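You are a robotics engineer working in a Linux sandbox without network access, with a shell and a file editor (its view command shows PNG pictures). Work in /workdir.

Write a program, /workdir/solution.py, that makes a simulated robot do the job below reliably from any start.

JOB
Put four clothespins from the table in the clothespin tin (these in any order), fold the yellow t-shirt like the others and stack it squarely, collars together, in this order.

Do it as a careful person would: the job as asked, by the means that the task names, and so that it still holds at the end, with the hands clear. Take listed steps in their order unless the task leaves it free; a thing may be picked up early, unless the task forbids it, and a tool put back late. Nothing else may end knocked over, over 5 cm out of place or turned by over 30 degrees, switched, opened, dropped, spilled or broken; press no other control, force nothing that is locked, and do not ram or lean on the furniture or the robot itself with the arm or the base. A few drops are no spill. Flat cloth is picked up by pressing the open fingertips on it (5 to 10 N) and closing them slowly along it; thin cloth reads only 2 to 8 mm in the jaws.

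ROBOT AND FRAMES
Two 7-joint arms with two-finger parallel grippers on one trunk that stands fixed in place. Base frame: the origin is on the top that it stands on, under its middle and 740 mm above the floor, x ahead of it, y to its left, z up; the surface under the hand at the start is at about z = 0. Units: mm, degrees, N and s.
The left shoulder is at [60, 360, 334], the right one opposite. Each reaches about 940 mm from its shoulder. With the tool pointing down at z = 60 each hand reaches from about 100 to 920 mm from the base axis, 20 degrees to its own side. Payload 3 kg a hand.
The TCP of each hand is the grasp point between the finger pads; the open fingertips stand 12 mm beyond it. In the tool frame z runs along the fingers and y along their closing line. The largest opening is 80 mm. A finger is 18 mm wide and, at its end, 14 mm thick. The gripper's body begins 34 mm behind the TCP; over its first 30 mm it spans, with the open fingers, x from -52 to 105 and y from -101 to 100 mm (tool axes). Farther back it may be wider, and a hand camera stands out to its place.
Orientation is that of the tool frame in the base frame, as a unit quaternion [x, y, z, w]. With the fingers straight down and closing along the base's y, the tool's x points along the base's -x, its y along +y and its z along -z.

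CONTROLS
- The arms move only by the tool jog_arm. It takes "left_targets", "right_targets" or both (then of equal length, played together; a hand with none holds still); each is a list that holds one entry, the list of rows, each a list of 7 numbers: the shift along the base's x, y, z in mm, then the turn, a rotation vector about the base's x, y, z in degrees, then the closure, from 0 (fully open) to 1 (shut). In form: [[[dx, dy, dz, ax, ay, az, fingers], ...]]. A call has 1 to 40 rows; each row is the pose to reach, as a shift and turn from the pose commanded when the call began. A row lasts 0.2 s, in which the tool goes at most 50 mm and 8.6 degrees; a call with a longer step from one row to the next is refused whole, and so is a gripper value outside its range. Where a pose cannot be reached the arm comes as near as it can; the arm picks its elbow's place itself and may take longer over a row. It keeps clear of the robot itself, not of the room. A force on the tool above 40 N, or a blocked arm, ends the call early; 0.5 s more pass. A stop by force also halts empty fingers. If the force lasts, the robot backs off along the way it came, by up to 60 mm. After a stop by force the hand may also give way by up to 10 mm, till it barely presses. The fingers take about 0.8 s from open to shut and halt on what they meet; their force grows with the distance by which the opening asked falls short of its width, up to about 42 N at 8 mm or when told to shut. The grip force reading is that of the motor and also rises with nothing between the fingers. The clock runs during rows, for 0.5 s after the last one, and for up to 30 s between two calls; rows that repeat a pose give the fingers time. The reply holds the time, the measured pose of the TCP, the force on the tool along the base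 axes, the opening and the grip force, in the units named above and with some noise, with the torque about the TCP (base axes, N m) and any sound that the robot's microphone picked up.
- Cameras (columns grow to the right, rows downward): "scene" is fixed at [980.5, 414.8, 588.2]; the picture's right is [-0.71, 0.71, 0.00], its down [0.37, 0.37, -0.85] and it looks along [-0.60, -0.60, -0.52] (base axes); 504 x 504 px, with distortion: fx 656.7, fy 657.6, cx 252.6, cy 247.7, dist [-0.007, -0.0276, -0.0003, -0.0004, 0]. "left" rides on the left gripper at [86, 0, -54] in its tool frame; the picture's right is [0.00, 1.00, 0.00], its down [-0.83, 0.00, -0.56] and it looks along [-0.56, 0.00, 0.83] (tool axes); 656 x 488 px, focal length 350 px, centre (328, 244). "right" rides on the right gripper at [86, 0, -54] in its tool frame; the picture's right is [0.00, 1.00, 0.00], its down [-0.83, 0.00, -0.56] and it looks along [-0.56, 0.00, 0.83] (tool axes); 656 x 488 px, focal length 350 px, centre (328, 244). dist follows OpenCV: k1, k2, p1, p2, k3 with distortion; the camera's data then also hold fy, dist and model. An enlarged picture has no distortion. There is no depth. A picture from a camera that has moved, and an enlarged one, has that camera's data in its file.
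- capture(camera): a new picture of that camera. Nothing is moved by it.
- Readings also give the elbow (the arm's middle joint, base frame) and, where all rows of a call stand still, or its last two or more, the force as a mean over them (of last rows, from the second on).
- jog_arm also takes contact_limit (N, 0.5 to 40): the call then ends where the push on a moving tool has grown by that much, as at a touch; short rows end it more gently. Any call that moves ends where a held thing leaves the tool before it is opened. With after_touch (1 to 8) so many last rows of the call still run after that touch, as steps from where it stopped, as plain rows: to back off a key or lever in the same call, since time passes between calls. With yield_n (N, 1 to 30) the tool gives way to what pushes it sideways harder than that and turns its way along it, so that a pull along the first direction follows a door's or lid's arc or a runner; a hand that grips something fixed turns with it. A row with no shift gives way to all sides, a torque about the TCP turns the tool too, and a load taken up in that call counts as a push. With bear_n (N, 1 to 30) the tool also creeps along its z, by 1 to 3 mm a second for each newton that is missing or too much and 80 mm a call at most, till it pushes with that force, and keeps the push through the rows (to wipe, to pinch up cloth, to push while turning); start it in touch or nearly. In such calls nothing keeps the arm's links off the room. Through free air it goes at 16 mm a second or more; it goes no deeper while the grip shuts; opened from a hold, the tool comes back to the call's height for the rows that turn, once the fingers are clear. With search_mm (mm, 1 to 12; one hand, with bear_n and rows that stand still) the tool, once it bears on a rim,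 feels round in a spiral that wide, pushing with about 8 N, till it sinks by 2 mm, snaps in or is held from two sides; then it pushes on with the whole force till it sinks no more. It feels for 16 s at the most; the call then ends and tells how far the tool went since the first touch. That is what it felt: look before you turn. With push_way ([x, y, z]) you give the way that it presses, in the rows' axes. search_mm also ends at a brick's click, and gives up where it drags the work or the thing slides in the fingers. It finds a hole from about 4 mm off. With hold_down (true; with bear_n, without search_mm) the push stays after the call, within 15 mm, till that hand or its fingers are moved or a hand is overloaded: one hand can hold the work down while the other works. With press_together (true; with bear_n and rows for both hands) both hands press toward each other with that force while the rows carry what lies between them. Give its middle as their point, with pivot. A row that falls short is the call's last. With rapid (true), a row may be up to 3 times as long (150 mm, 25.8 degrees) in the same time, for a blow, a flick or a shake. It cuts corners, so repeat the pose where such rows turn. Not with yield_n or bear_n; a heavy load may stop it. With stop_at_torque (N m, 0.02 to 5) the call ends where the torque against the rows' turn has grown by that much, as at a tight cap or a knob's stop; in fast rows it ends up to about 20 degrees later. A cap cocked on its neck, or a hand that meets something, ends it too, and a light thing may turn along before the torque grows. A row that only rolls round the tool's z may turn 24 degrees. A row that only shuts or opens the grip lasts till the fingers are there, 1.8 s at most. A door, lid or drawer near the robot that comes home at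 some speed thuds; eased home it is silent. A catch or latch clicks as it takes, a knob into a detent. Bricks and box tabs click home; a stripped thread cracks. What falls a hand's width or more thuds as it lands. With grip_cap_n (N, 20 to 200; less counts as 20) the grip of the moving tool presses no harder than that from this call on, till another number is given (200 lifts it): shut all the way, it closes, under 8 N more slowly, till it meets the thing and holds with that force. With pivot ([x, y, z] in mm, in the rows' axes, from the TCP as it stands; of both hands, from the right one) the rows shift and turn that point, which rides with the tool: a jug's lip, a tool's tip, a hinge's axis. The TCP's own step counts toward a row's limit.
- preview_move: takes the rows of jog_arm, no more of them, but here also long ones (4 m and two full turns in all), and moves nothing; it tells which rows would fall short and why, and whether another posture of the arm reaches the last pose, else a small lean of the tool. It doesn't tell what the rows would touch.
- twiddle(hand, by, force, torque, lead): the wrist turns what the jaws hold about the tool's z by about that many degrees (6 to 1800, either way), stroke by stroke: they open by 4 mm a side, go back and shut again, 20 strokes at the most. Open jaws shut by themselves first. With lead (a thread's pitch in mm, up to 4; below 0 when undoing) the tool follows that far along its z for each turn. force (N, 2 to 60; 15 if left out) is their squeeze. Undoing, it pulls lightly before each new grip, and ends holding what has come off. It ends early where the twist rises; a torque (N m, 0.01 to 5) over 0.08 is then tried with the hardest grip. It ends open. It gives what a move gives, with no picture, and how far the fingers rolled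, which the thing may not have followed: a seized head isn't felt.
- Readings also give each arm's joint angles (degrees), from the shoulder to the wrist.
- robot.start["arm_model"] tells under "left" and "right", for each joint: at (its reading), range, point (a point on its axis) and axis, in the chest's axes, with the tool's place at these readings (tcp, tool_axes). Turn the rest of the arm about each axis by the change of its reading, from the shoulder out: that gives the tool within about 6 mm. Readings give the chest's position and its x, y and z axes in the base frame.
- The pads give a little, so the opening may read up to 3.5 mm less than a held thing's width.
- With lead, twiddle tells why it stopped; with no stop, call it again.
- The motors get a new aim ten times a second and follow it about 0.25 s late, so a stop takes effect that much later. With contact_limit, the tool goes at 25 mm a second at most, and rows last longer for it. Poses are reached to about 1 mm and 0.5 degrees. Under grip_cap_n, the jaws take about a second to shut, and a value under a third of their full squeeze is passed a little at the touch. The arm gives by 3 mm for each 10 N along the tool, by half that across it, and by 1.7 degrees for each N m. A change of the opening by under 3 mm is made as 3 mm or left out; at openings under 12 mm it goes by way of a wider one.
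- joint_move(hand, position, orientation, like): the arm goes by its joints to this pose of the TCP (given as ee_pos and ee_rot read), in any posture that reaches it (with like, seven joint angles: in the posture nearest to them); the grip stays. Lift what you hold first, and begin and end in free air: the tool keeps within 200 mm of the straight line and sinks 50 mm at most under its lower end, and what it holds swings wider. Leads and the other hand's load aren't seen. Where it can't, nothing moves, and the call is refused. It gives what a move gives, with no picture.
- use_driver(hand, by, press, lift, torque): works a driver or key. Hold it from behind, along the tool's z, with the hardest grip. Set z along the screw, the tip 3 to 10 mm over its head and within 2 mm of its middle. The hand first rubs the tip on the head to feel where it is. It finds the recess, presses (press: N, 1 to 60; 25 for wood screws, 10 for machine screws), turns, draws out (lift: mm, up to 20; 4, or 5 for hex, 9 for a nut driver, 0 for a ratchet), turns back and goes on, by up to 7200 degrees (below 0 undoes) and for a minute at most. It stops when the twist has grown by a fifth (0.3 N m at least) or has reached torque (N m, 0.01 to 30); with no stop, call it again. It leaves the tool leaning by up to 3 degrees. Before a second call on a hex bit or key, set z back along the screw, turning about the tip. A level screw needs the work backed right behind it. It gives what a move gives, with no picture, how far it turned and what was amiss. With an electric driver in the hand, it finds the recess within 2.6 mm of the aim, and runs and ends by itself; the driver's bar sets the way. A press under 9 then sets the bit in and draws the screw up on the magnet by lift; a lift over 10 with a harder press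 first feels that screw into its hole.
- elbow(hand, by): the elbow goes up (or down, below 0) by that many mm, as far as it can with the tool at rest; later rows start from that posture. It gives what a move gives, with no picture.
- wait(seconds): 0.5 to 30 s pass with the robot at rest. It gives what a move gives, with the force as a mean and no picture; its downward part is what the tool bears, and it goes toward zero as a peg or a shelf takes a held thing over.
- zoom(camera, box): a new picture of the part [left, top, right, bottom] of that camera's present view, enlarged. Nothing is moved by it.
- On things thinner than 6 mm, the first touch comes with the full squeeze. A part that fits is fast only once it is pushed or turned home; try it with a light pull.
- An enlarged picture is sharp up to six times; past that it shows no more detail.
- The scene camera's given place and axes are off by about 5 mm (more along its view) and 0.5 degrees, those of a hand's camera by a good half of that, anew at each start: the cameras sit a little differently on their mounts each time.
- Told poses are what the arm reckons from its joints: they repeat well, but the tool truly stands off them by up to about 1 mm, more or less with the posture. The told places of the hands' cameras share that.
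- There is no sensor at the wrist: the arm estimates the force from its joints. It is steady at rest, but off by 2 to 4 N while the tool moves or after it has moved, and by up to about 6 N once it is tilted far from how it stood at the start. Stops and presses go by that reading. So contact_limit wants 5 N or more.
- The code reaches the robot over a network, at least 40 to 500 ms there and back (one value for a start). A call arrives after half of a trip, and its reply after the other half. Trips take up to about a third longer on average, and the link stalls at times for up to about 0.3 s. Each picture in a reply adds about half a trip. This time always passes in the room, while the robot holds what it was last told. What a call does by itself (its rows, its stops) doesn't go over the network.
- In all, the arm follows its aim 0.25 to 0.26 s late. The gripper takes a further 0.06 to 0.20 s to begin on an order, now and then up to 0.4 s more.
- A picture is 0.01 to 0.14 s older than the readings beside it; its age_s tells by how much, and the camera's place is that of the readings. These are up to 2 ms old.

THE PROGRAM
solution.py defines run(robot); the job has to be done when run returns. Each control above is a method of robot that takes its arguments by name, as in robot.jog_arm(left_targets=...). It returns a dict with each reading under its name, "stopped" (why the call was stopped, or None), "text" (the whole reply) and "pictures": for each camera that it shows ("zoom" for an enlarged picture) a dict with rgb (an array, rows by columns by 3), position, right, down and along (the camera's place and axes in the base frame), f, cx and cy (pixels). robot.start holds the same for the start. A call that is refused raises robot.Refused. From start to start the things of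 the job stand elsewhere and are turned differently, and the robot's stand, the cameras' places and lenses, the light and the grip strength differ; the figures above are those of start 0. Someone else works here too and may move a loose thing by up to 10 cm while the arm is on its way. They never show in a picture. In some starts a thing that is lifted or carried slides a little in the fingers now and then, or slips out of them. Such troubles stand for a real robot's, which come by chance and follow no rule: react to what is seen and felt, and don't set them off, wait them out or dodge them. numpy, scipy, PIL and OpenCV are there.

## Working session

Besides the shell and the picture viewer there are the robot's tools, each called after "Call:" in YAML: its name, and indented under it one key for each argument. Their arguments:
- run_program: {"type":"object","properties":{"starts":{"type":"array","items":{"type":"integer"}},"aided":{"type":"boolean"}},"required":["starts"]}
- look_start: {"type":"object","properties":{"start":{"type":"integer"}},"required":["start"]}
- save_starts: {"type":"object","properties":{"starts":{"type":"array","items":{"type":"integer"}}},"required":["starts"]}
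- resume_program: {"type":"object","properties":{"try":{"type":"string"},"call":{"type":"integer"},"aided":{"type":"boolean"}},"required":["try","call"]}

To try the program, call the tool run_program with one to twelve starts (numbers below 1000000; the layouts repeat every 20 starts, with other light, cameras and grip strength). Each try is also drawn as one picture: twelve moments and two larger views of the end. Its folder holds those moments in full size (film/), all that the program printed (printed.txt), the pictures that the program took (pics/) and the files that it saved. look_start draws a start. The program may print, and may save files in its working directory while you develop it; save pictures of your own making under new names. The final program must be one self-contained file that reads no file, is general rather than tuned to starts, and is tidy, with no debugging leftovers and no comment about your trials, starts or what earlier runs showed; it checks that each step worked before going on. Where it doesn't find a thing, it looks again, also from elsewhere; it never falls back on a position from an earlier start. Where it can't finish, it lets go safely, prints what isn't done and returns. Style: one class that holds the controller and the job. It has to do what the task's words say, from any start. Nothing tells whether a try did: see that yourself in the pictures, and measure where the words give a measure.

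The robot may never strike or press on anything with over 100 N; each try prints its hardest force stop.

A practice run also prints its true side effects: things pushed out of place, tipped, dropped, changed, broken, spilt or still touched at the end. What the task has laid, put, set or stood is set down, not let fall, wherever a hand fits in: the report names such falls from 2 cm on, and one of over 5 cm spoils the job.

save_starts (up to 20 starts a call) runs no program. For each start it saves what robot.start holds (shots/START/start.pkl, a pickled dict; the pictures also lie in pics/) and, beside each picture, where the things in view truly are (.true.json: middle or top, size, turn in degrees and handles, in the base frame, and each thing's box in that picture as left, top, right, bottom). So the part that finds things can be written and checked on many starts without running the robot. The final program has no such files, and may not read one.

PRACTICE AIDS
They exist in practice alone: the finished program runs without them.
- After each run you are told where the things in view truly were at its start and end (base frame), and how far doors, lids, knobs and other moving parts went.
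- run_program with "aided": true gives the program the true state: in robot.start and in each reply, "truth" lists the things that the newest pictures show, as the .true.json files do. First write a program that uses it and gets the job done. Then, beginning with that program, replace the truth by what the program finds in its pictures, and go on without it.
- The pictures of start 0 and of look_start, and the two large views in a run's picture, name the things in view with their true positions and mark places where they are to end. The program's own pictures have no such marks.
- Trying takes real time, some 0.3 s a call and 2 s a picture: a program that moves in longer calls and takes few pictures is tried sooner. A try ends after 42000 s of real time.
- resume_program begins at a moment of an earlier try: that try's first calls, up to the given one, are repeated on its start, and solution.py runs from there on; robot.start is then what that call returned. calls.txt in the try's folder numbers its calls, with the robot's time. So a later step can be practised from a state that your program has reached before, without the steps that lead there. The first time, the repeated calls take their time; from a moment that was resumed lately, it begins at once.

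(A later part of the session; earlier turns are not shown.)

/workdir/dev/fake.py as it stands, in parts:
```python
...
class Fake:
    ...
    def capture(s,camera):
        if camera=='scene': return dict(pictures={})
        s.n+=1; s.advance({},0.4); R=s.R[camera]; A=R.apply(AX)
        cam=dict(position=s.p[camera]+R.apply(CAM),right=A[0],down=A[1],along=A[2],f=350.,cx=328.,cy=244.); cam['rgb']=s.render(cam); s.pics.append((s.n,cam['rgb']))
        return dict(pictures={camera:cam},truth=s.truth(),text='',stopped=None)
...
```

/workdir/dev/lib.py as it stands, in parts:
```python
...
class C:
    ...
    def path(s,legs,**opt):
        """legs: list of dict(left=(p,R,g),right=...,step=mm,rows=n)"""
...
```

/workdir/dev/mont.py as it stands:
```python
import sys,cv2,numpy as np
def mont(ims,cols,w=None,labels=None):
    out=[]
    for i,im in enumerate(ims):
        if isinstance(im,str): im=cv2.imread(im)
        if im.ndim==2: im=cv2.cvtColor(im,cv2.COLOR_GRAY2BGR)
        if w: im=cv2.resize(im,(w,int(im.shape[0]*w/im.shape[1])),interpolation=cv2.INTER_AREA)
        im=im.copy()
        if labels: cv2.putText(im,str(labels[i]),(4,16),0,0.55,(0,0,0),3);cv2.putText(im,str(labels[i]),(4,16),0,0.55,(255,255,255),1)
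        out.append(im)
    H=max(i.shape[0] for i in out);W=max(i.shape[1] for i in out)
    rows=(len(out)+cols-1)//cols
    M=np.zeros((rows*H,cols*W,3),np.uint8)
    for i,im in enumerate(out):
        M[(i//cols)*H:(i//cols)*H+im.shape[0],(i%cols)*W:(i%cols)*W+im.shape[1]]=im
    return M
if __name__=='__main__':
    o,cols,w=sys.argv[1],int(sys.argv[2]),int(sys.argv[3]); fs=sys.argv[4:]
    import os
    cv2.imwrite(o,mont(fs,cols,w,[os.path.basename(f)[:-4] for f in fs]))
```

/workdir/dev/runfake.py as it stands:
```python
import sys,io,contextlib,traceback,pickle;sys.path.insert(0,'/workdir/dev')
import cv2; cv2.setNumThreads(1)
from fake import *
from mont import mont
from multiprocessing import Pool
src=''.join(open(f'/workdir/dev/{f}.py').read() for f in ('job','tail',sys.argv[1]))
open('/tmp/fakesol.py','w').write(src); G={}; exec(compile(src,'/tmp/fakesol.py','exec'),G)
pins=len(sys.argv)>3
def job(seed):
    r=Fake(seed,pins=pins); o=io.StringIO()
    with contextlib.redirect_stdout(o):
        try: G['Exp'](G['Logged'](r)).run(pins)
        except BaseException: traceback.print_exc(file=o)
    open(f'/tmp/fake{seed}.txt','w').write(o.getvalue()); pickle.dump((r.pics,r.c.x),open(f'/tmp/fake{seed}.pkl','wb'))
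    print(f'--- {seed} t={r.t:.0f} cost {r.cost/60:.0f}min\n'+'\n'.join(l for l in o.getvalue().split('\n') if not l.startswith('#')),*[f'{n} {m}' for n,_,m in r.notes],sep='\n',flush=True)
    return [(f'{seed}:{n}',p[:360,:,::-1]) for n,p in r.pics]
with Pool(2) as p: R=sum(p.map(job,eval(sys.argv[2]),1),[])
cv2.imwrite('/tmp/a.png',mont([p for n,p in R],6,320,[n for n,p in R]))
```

View /tmp/a.png

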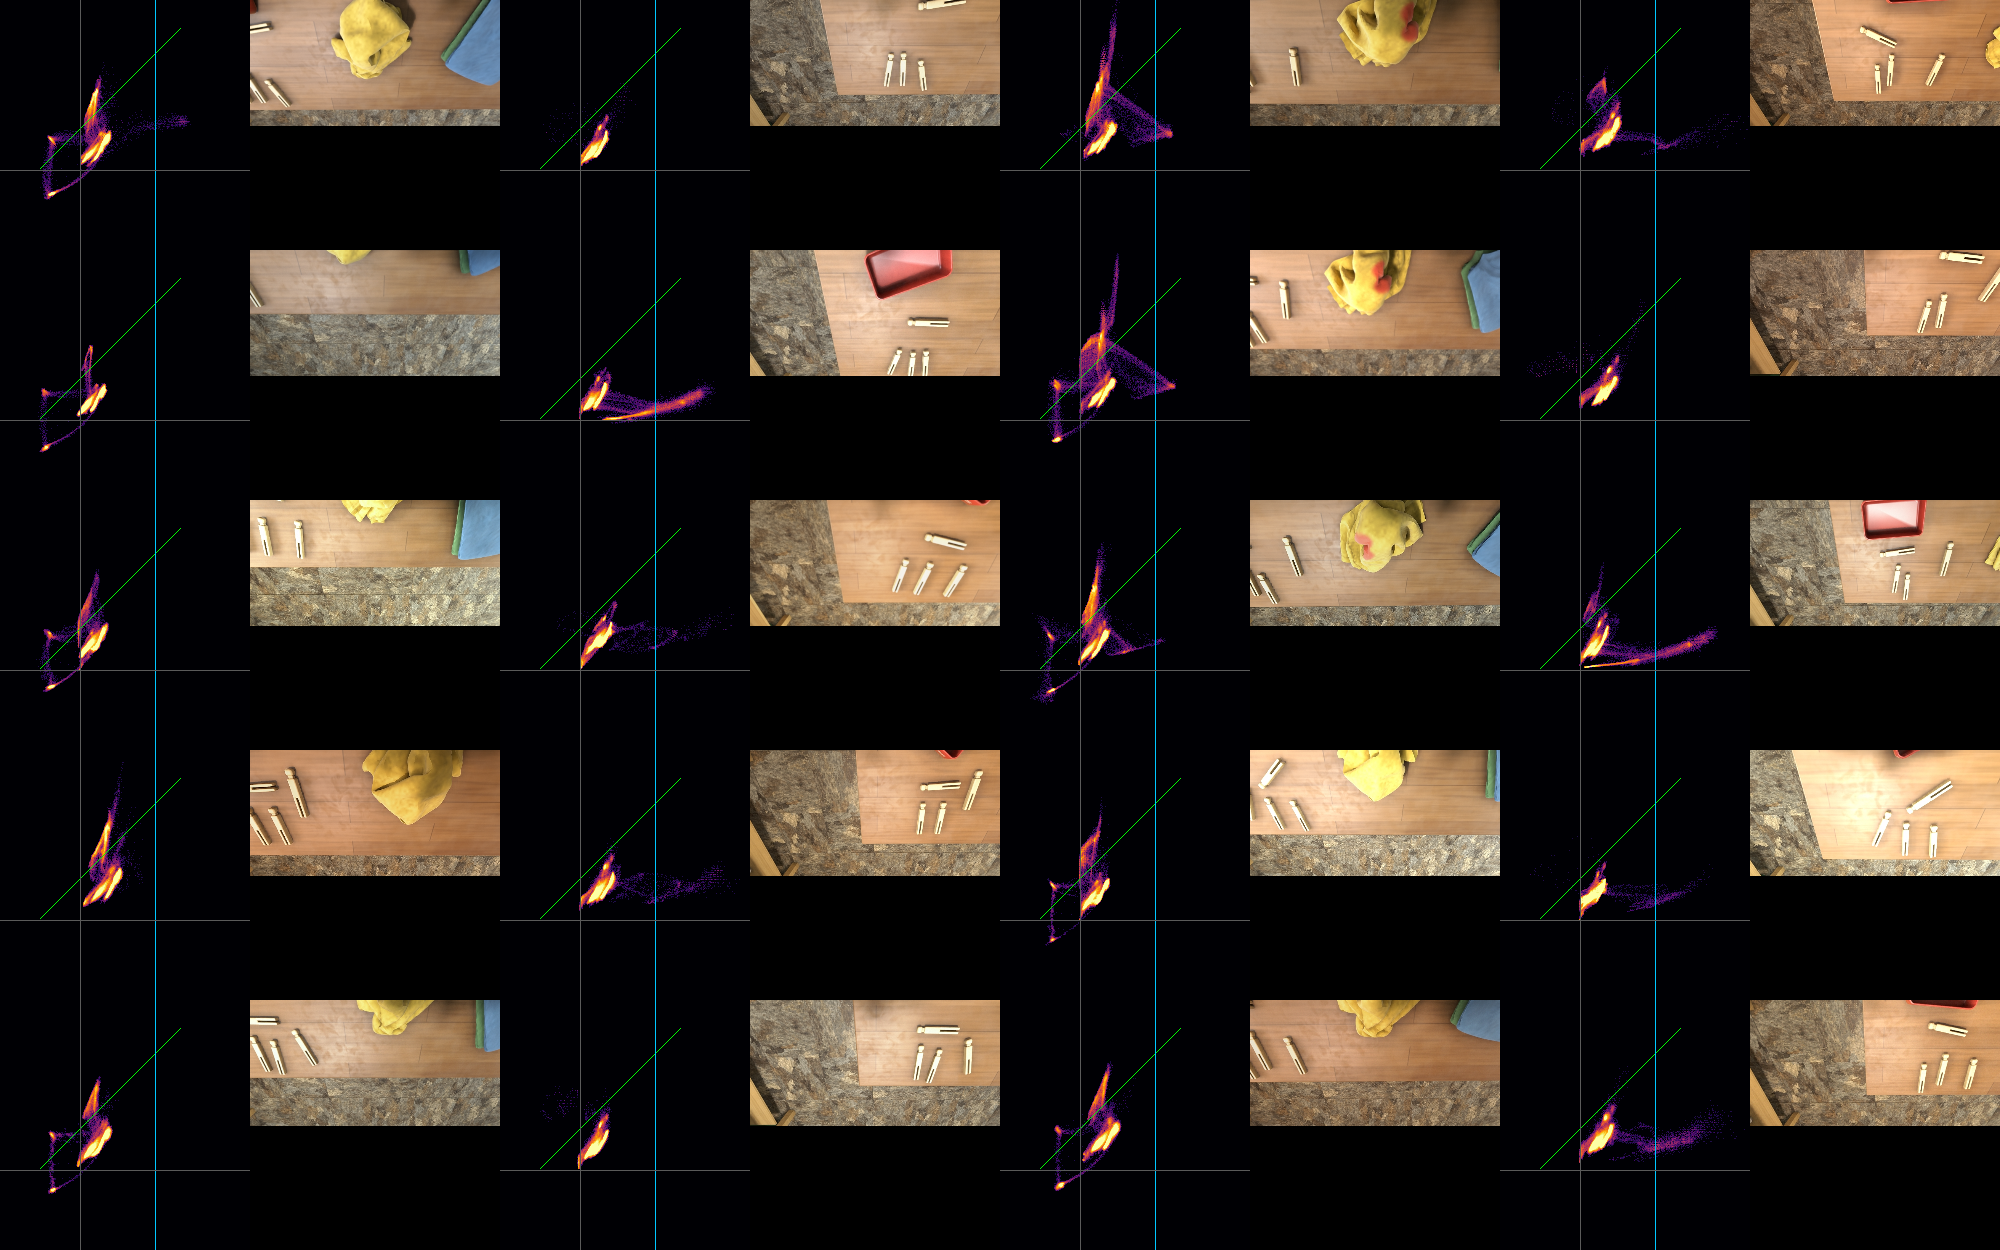

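```bash
cd /workdir
sed -i "s/all(t\['centre'\]!=u\['centre'\] for u in th)/all(t.get('centre')!=u.get('centre') for u in th)/; s/for t in th if t\['name'\]==n\]/for t in th if t['name']==n and 'centre' in t]/; s/        s.n+=1; s.advance({},0.4); R=s.R\[camera\]/        if camera=='scene': return dict(pictures={})\n        s.n+=1; s.advance({},0.4); R=s.R[camera]/" dev/fake.py
rm /tmp/a.png; python3 - <<'E'
import sys,pickle;sys.path.insert(0,'/workdir/dev')
from mont import *
P,_=pickle.load(open('/tmp/fake0.pkl','rb')); P=P[11:]
cv2.imwrite('/tmp/a.png',mont([p[:360,:,::-1] for n,p in P],6,320,[n for n,p in P]))
E
grep -E "capture|==" /tmp/fake0.txt | cut -c1-150 | head -40; grep -E "^#(4[0-9]|5[0-9]|6[0-9]|7[0-9]) " /tmp/fake0.txt | grep jog | cut -c1-150
```

```text
#2 survey_pins capture real0 own [[451, 99, 1], [515, 159, 3], [405, 219, 1], [383, 173, 8]] neck [476.0, 134.0, 29.0] open 0 {}
#4 take_pin capture real0 own [[451, 99, 1], [515, 159, 3], [405, 219, 1], [383, 173, 8]] neck [476.0, 134.0, 29.0] open 0 {}
#9 put_pin capture real0 own [[451, 99, 1], [515, 159, 3], [405, 219, 1], [383, 173, 8]] neck [476.0, 134.0, 29.0] open 0 {}
#14 take_pin capture real0 own [[451, 99, 1], [515, 159, 3], [405, 219, 1], [383, 173, 8]] neck [476.0, 134.0, 29.0] open 0 {}
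#19 put_pin capture real0 own [[451, 99, 1], [515, 159, 3], [405, 219, 1], [383, 173, 8]] neck [476.0, 134.0, 29.0] open 0 {}
#24 take_pin capture real0 own [[451, 99, 1], [515, 159, 3], [405, 219, 1], [383, 173, 8]] neck [476.0, 134.0, 29.0] open 0 {}
#29 put_pin capture real0 own [[451, 99, 1], [515, 159, 3], [405, 219, 1], [383, 173, 8]] neck [476.0, 134.0, 29.0] open 0 {}
#34 take_pin capture real0 own [[451, 99, 1], [515, 159, 3], [405, 219, 1], [383, 173, 8]] neck [476.0, 134.0, 29.0] open 0 {}
#39 put_pin capture real0 own [[451, 99, 1], [515, 159, 3], [405, 219, 1], [383, 173, 8]] neck [476.0, 134.0, 29.0] open 0 {}
#44 survey_pins capture real0 own [[451, 99, 1], [515, 159, 3], [405, 219, 1], [383, 173, 8]] neck [476.0, 134.0, 29.0] open 0 {}
#50 slide_tin capture real0 own [[451, 99, 1], [515, 159, 3], [405, 219, 1], [383, 173, 8]] neck [476.0, 134.0, 29.0] open 0 {}
#52 overview capture real0 own [[451, 99, 1], [515, 159, 3], [405, 219, 1], [383, 173, 8]] neck [476.0, 134.0, 29.0] open 0 {}
#54 overview capture real0 own [[451, 99, 1], [515, 159, 3], [405, 219, 1], [383, 173, 8]] neck [476.0, 134.0, 29.0] open 0 {}
== heap: area 36k ink 4000 x 382.0..590.0 y 22.0..262.0
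#60 lay_strip capture real0 own [[622, -79, 1], [564, 149, 1], [565, 230, 1], [471, 22, 14]] neck [504.0, 175.0, 8.0] open 0 {}
#65 lay_strip capture real0 own [[549, -279, 1], [609, -60, 1], [659, 210, 1], [531, -16, 1]] neck [469.0, 120.0, 1.0] open 0 {}
#73 overview capture real0 own [[672, -252, 10], [431, -14, 2], [669, 284, 1], [437, -57, 28]] neck [537.0, 162.0, 1.0] open 0 {}
== laid: area 86k ink 3708 x 430.0..698.0 y -252.0..280.0
#81 overview capture real0 own [[417, -217, 10], [662, -157, 38], [642, 204, 20], [709, -184, 32]] neck [718.0, 35.0, 25.0] open 0 {}
== laid: area 75k ink 0 x 414.0..734.0 y -220.0..208.0
#89 overview capture real0 own [[697, -250, 12], [456, -25, 1], [746, 217, 7], [446, -64, 7]] neck [541.0, 160.0, 1.0] open 0 {}
== laid: area 89k ink 3744 x 446.0..734.0 y -252.0..264.0
#91 overview capture real0 own [[697, -250, 12], [456, -25, 1], [746, 217, 7], [446, -64, 7]] neck [541.0, 160.0, 1.0] open 0 {}
== heap: area 89k ink 3740 x 446.0..734.0 y -252.0..264.0
#97 lay_strip capture real0 own [[635, -191, 1], [619, -52, 14], [626, 290, 2], [584, -69, 1]] neck [607.0, 142.0, 3.0] open 0 {}
#102 lay_strip capture real0 own [[575, -299, 1], [598, 14, 7], [681, 173, 1], [606, -20, 1]] neck [477.0, 121.0, 9.0] open 0 {}
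#110 overview capture real0 own [[684, -236, 13], [463, -37, 13], [658, 275, 1], [446, -38, 25]] neck [559.0, 165.0, 1.0] open 0 {}
== laid: area 84k ink 3744 x 448.0..714.0 y -238.0..272.0
#118 overview capture real0 own [[443, -206, 11], [727, -166, 33], [623, 183, 1], [746, -187, -5]] neck [725.0, 36.0, 17.0] open 0 {}
== laid: area 74k ink 0 x 426.0..734.0 y -210.0..202.0
#126 overview capture real0 own [[678, -232, 6], [470, -45, 1], [755, 174, 15], [458, -69, 7]] neck [560.0, 163.0, 1.0] open 0 {}
== laid: area 85k ink 3796 x 458.0..734.0 y -232.0..248.0
#128 overview capture real0 own [[678, -232, 6], [470, -45, 1], [755, 174, 15], [458, -69, 7]] neck [560.0, 163.0, 1.0] open 0 {}
== heap: area 85k ink 3796 x 458.0..734.0 y -232.0..248.0
#134 lay_strip capture real1 own [[644, -165, 5], [566, -15, 5], [639, 258, 11], [573, -23, 5]] neck [501.0, 187.0, 14.0] open 0 {}
#139 lay_strip capture real1 own [[554, -306, 8], [556, -41, 7], [659, 197, 3], [564, -51, 4]] neck [559.0, 104.0, 1.0] open 0 {}
#147 overview capture real0 own [[681, -249, 5], [466, -50, 14], [684, 251, 4], [457, -52, 1]] neck [502.0, 120.0, 1.0] open 0 {}
== laid: area 85k ink 3652 x 436.0..708.0 y -260.0..250.0
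#155 overview capture real0 own [[719, -182, 22], [395, -167, 1], [366, 181, 18], [627, 97, 15]] neck [600.0, 232.0, 1.0] open 0 {}
== laid: area 136k ink 0 x 366.0..734.0 y -192.0..252.0
#40 put_pin jog_arm real0 t=60.8 1r  R[ 385. -166.   70.] w15 F[0 0 0] j[0 0 0 0 0 0 0]  
#41 put_pin jog_arm real0 t=62.5 2r {'contact_limit': 6} R[ 385. -166.   47.] w15 F[0 0 0] j[0 0 0 0 0 0 0] touch 
#42 put_pin jog_arm real0 t=64.3 3r  R[ 385. -166.  100.] w24.000000000000004 F[0 0 0] j[0 0 0 0 0 0 0]  
#43 survey_pins jog_arm real0 t=67.4 12r  L[390. 390. 290.] w80.0 F[0 0 0] j[0 0 0 0 0 0 0] R[ 557. -150.  356.] w24.000000000000004 F[0 0 0] j[0 0 0 
#45 slide_tin jog_arm real0 t=71.1 13r  R[ 354. -145.   68.] w25.999999999999996 F[0 0 0] j[0 0 0 0 0 0 0]  
#46 slide_tin jog_arm real0 t=72.8 1r {'contact_limit': 8} R[ 354. -145.   47.] w25.999999999999996 F[0 0 0] j[0 0 0 0 0 0 0]  
#47 slide_tin jog_arm real0 t=74.2 1r  R[ 354. -145.   47.] w1 F[0 0 0] j[0 0 0 0 0 0 0]  
#48 slide_tin jog_arm real0 t=78.9 15r  R[ 365. -310.   47.] w24.000000000000004 F[0 0 0] j[0 0 0 0 0 0 0]  
#49 slide_tin jog_arm real0 t=80.8 6r  R[ 457. -310.  246.] w24.000000000000004 F[0 0 0] j[0 0 0 0 0 0 0]  
#51 overview jog_arm real0 t=83.7 9r  L[537.  70. 506.] w80.0 F[0 0 0] j[0 0 0 0 0 0 0] R[ 390. -390.  290.] w24.000000000000004 F[0 0 0] j[0 0 0 0 0 
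#53 overview jog_arm real0 t=85.5 1r  L[537.  70. 506.] w80.0 F[0 0 0] j[0 0 0 0 0 0 0] R[ 390. -390.  290.] w24.000000000000004 F[0 0 0] j[0 0 0 0 0 
#55 hold_longest jog_arm real0 t=89.5 12r  L[493. 149.  75.] w0.0 F[0 0 0] j[0 0 0 0 0 0 0]  
#56 hold_longest jog_arm real0 t=90.9 1r  L[493. 149.  75.] w40.0 F[0 0 0] j[0 0 0 0 0 0 0]  
#57 pinch jog_arm real0 t=94.2 13r  L[527. 240.  20.] w36.0 F[0 0 0] j[0 0 0 0 0 0 0]  
#58 pinch jog_arm real1 t=97.0 6r {'bear_n': 7} L[527. 240.  17.] w2.5 F[0 0 0] j[0 0 0 0 0 0 0]  
#59 lay_strip jog_arm real6 t=104.3 33r  L[560. 285.  26.] w2.5 F[0 0 0] j[0 0 0 0 0 0 0] R[ 560. -235.  300.] w24.000000000000004 F[0 0 0] j[0 0 0 0 
#61 pinch jog_arm real2 t=107.2 9r  R[619. -56.  20.] w36.0 F[0 0 0] j[0 0 0 0 0 0 0]  
#62 pinch jog_arm real3 t=110.0 6r {'bear_n': 7} R[619. -56.  13.] w2.5 F[0 0 0] j[0 0 0 0 0 0 0]  
#63 hold_longest jog_arm real2 t=111.8 3r  L[560. 285. 111.] w40.0 F[0 0 0] j[0 0 0 0 0 0 0]  
#64 lay_strip jog_arm real5 t=118.9 32r  L[560. 235. 300.] w40.0 F[0 0 0] j[0 0 0 0 0 0 0] R[ 560. -285.   26.] w2.5 F[0 0 0] j[0 0 0 0 0 0 0]  
#66 pinch jog_arm real3 t=121.4 7r  L[588. 196.  20.] w36.0 F[0 0 0] j[0 0 0 0 0 0 0]  
#67 pinch jog_arm real4 t=124.2 6r {'bear_n': 7} L[588. 196.  15.] w2.5 F[0 0 0] j[0 0 0 0 0 0 0]  
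#68 lay jog_arm real2 t=126.7 9r  L[450. 251. 330.] w2.5 F[0 0 0] j[0 0 0 0 0 0 0] R[ 450. -231.  330.] w2.5 F[0 0 0] j[0 0 0 0 0 0 0]  
#69 lay jog_arm real1 t=128.0 1r {'contact_limit': 5} L[450. 263. 330.] w2.5 F[0 0 0] j[0 0 0 0 0 0 0] R[ 450. -243.  330.] w2.5 F[0 0 0] j[0 0 0 0 0 
#70 lay jog_arm real4 t=132.7 20r  L[690. 255.  22.] w2.5 F[0 0 0] j[0 0 0 0 0 0 0] R[ 690. -235.   22.] w2.5 F[0 0 0] j[0 0 0 0 0 0 0]  
#71 lay jog_arm real1 t=134.5 3r  L[690. 255. 107.] w40.0 F[0 0 0] j[0 0 0 0 0 0 0] R[ 690. -235.  107.] w40.0 F[0 0 0] j[0 0 0 0 0 0 0]  
#72 overview jog_arm real0 t=137.6 12r  L[537.  70. 506.] w40.0 F[0 0 0] j[0 0 0 0 0 0 0] R[ 390. -390.  290.] w40.0 F[0 0 0] j[0 0 0 0 0 0 0]  
#74 pinch jog_arm real0 t=142.1 17r  L[674. 254.  20.] w36.0 F[0 0 0] j[0 0 0 0 0 0 0] R[450. -41.  20.] w36.0 F[0 0 0] j[0 0 0 0 0 0 0]  
#75 pinch jog_arm real1 t=144.9 6r {'bear_n': 7} L[675. 254.  18.] w2.5 F[0 0 0] j[0 0 0 0 0 0 0] R[450. -41.  16.] w2.5 F[0 0 0] j[0 0 0 0 0 0 0]  
#76 lay jog_arm real3 t=147.8 11r  L[450. 196. 370.] w2.5 F[0 0 0] j[0 0 0 0 0 0 0] R[ 450. -176.  370.] w2.5 F[0 0 0] j[0 0 0 0 0 0 0]  
#77 lay jog_arm real1 t=148.7 2r {'contact_limit': 5} L[450. 200. 370.] w2.5 F[0 0 0] j[0 0 0 0 0 0 0] R[ 450. -180.  370.] w2.5 F[0 0 0] j[0 0 0 0 0 
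#78 lay jog_arm real5 t=153.6 21r  L[690. 193.  22.] w2.5 F[0 0 0] j[0 0 0 0 0 0 0] R[ 690. -173.   22.] w2.5 F[0 0 0] j[0 0 0 0 0 0 0]  
#79 lay jog_arm real1 t=155.4 3r  L[690. 193. 107.] w40.0 F[0 0 0] j[0 0 0 0 0 0 0] R[ 690. -173.  107.] w40.0 F[0 0 0] j[0 0 0 0 0 0 0]  
```

View /tmp/a.png

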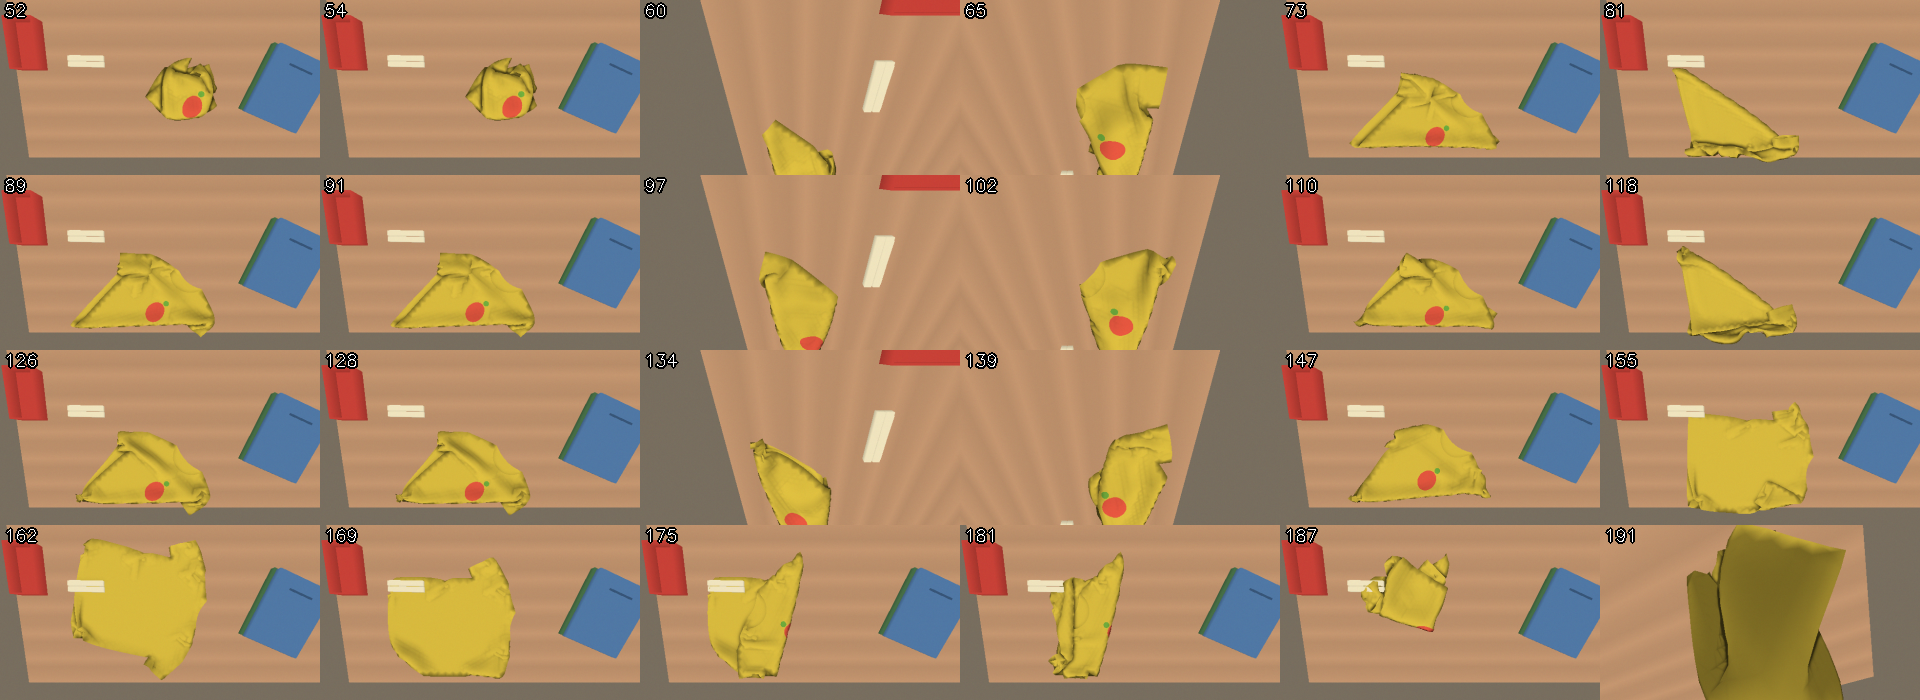

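```bash
cd /workdir; ls -la dev runs; wc -l dev/*.py
```

```text
dev:
total 116
drwxr-xr-x 3 agent agent  4096 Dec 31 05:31 .
drwxr-xr-x 7 agent agent  4096 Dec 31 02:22 ..
drwxr-xr-x 2 agent agent  4096 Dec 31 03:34 __pycache__
-rw-r--r-- 1 agent agent  1266 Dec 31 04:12 act.py
-rw-r--r-- 1 agent agent  1716 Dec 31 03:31 arm.py
-rw-r--r-- 1 agent agent 12328 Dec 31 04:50 cloth.py
-rw-r--r-- 1 agent agent  6042 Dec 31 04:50 exp1.py
-rw-r--r-- 1 agent agent 10703 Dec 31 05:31 fake.py
-rw-r--r-- 1 agent agent  8262 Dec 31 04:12 jit.py
-rw-r--r-- 1 agent agent 26205 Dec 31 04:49 job.py
-rw-r--r-- 1 agent agent  5756 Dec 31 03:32 lib.py
-rw-r--r-- 1 agent agent   955 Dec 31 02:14 mont.py
-rw-r--r-- 1 agent agent  1090 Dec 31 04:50 runfake.py
-rw-r--r-- 1 agent agent  1887 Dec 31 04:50 tail.py

runs:
total 40
drwxr-xr-x 10 agent agent 4096 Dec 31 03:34 .
drwxr-xr-x  7 agent agent 4096 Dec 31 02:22 ..
drwxr-xr-x  3 agent agent 4096 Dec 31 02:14 002_start1
drwxr-xr-x  4 agent agent 4096 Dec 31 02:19 003_start0
drwxr-xr-x  4 agent agent 4096 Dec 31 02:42 004_start0
drwxr-xr-x  4 agent agent 4096 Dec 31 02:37 004_start1
drwxr-xr-x  4 agent agent 4096 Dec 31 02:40 004_start3
drwxr-xr-x  4 agent agent 4096 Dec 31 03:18 005_start16
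drwxr-xr-x  4 agent agent 4096 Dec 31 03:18 005_start2
drwxr-xr-x  4 agent agent 4096 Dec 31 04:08 006_start0
   24 dev/act.py
   26 dev/arm.py
  275 dev/cloth.py
  102 dev/exp1.py
  139 dev/fake.py
  132 dev/jit.py
  513 dev/job.py
   95 dev/lib.py
   20 dev/mont.py
   18 dev/runfake.py
   31 dev/tail.py
 1375 total
```

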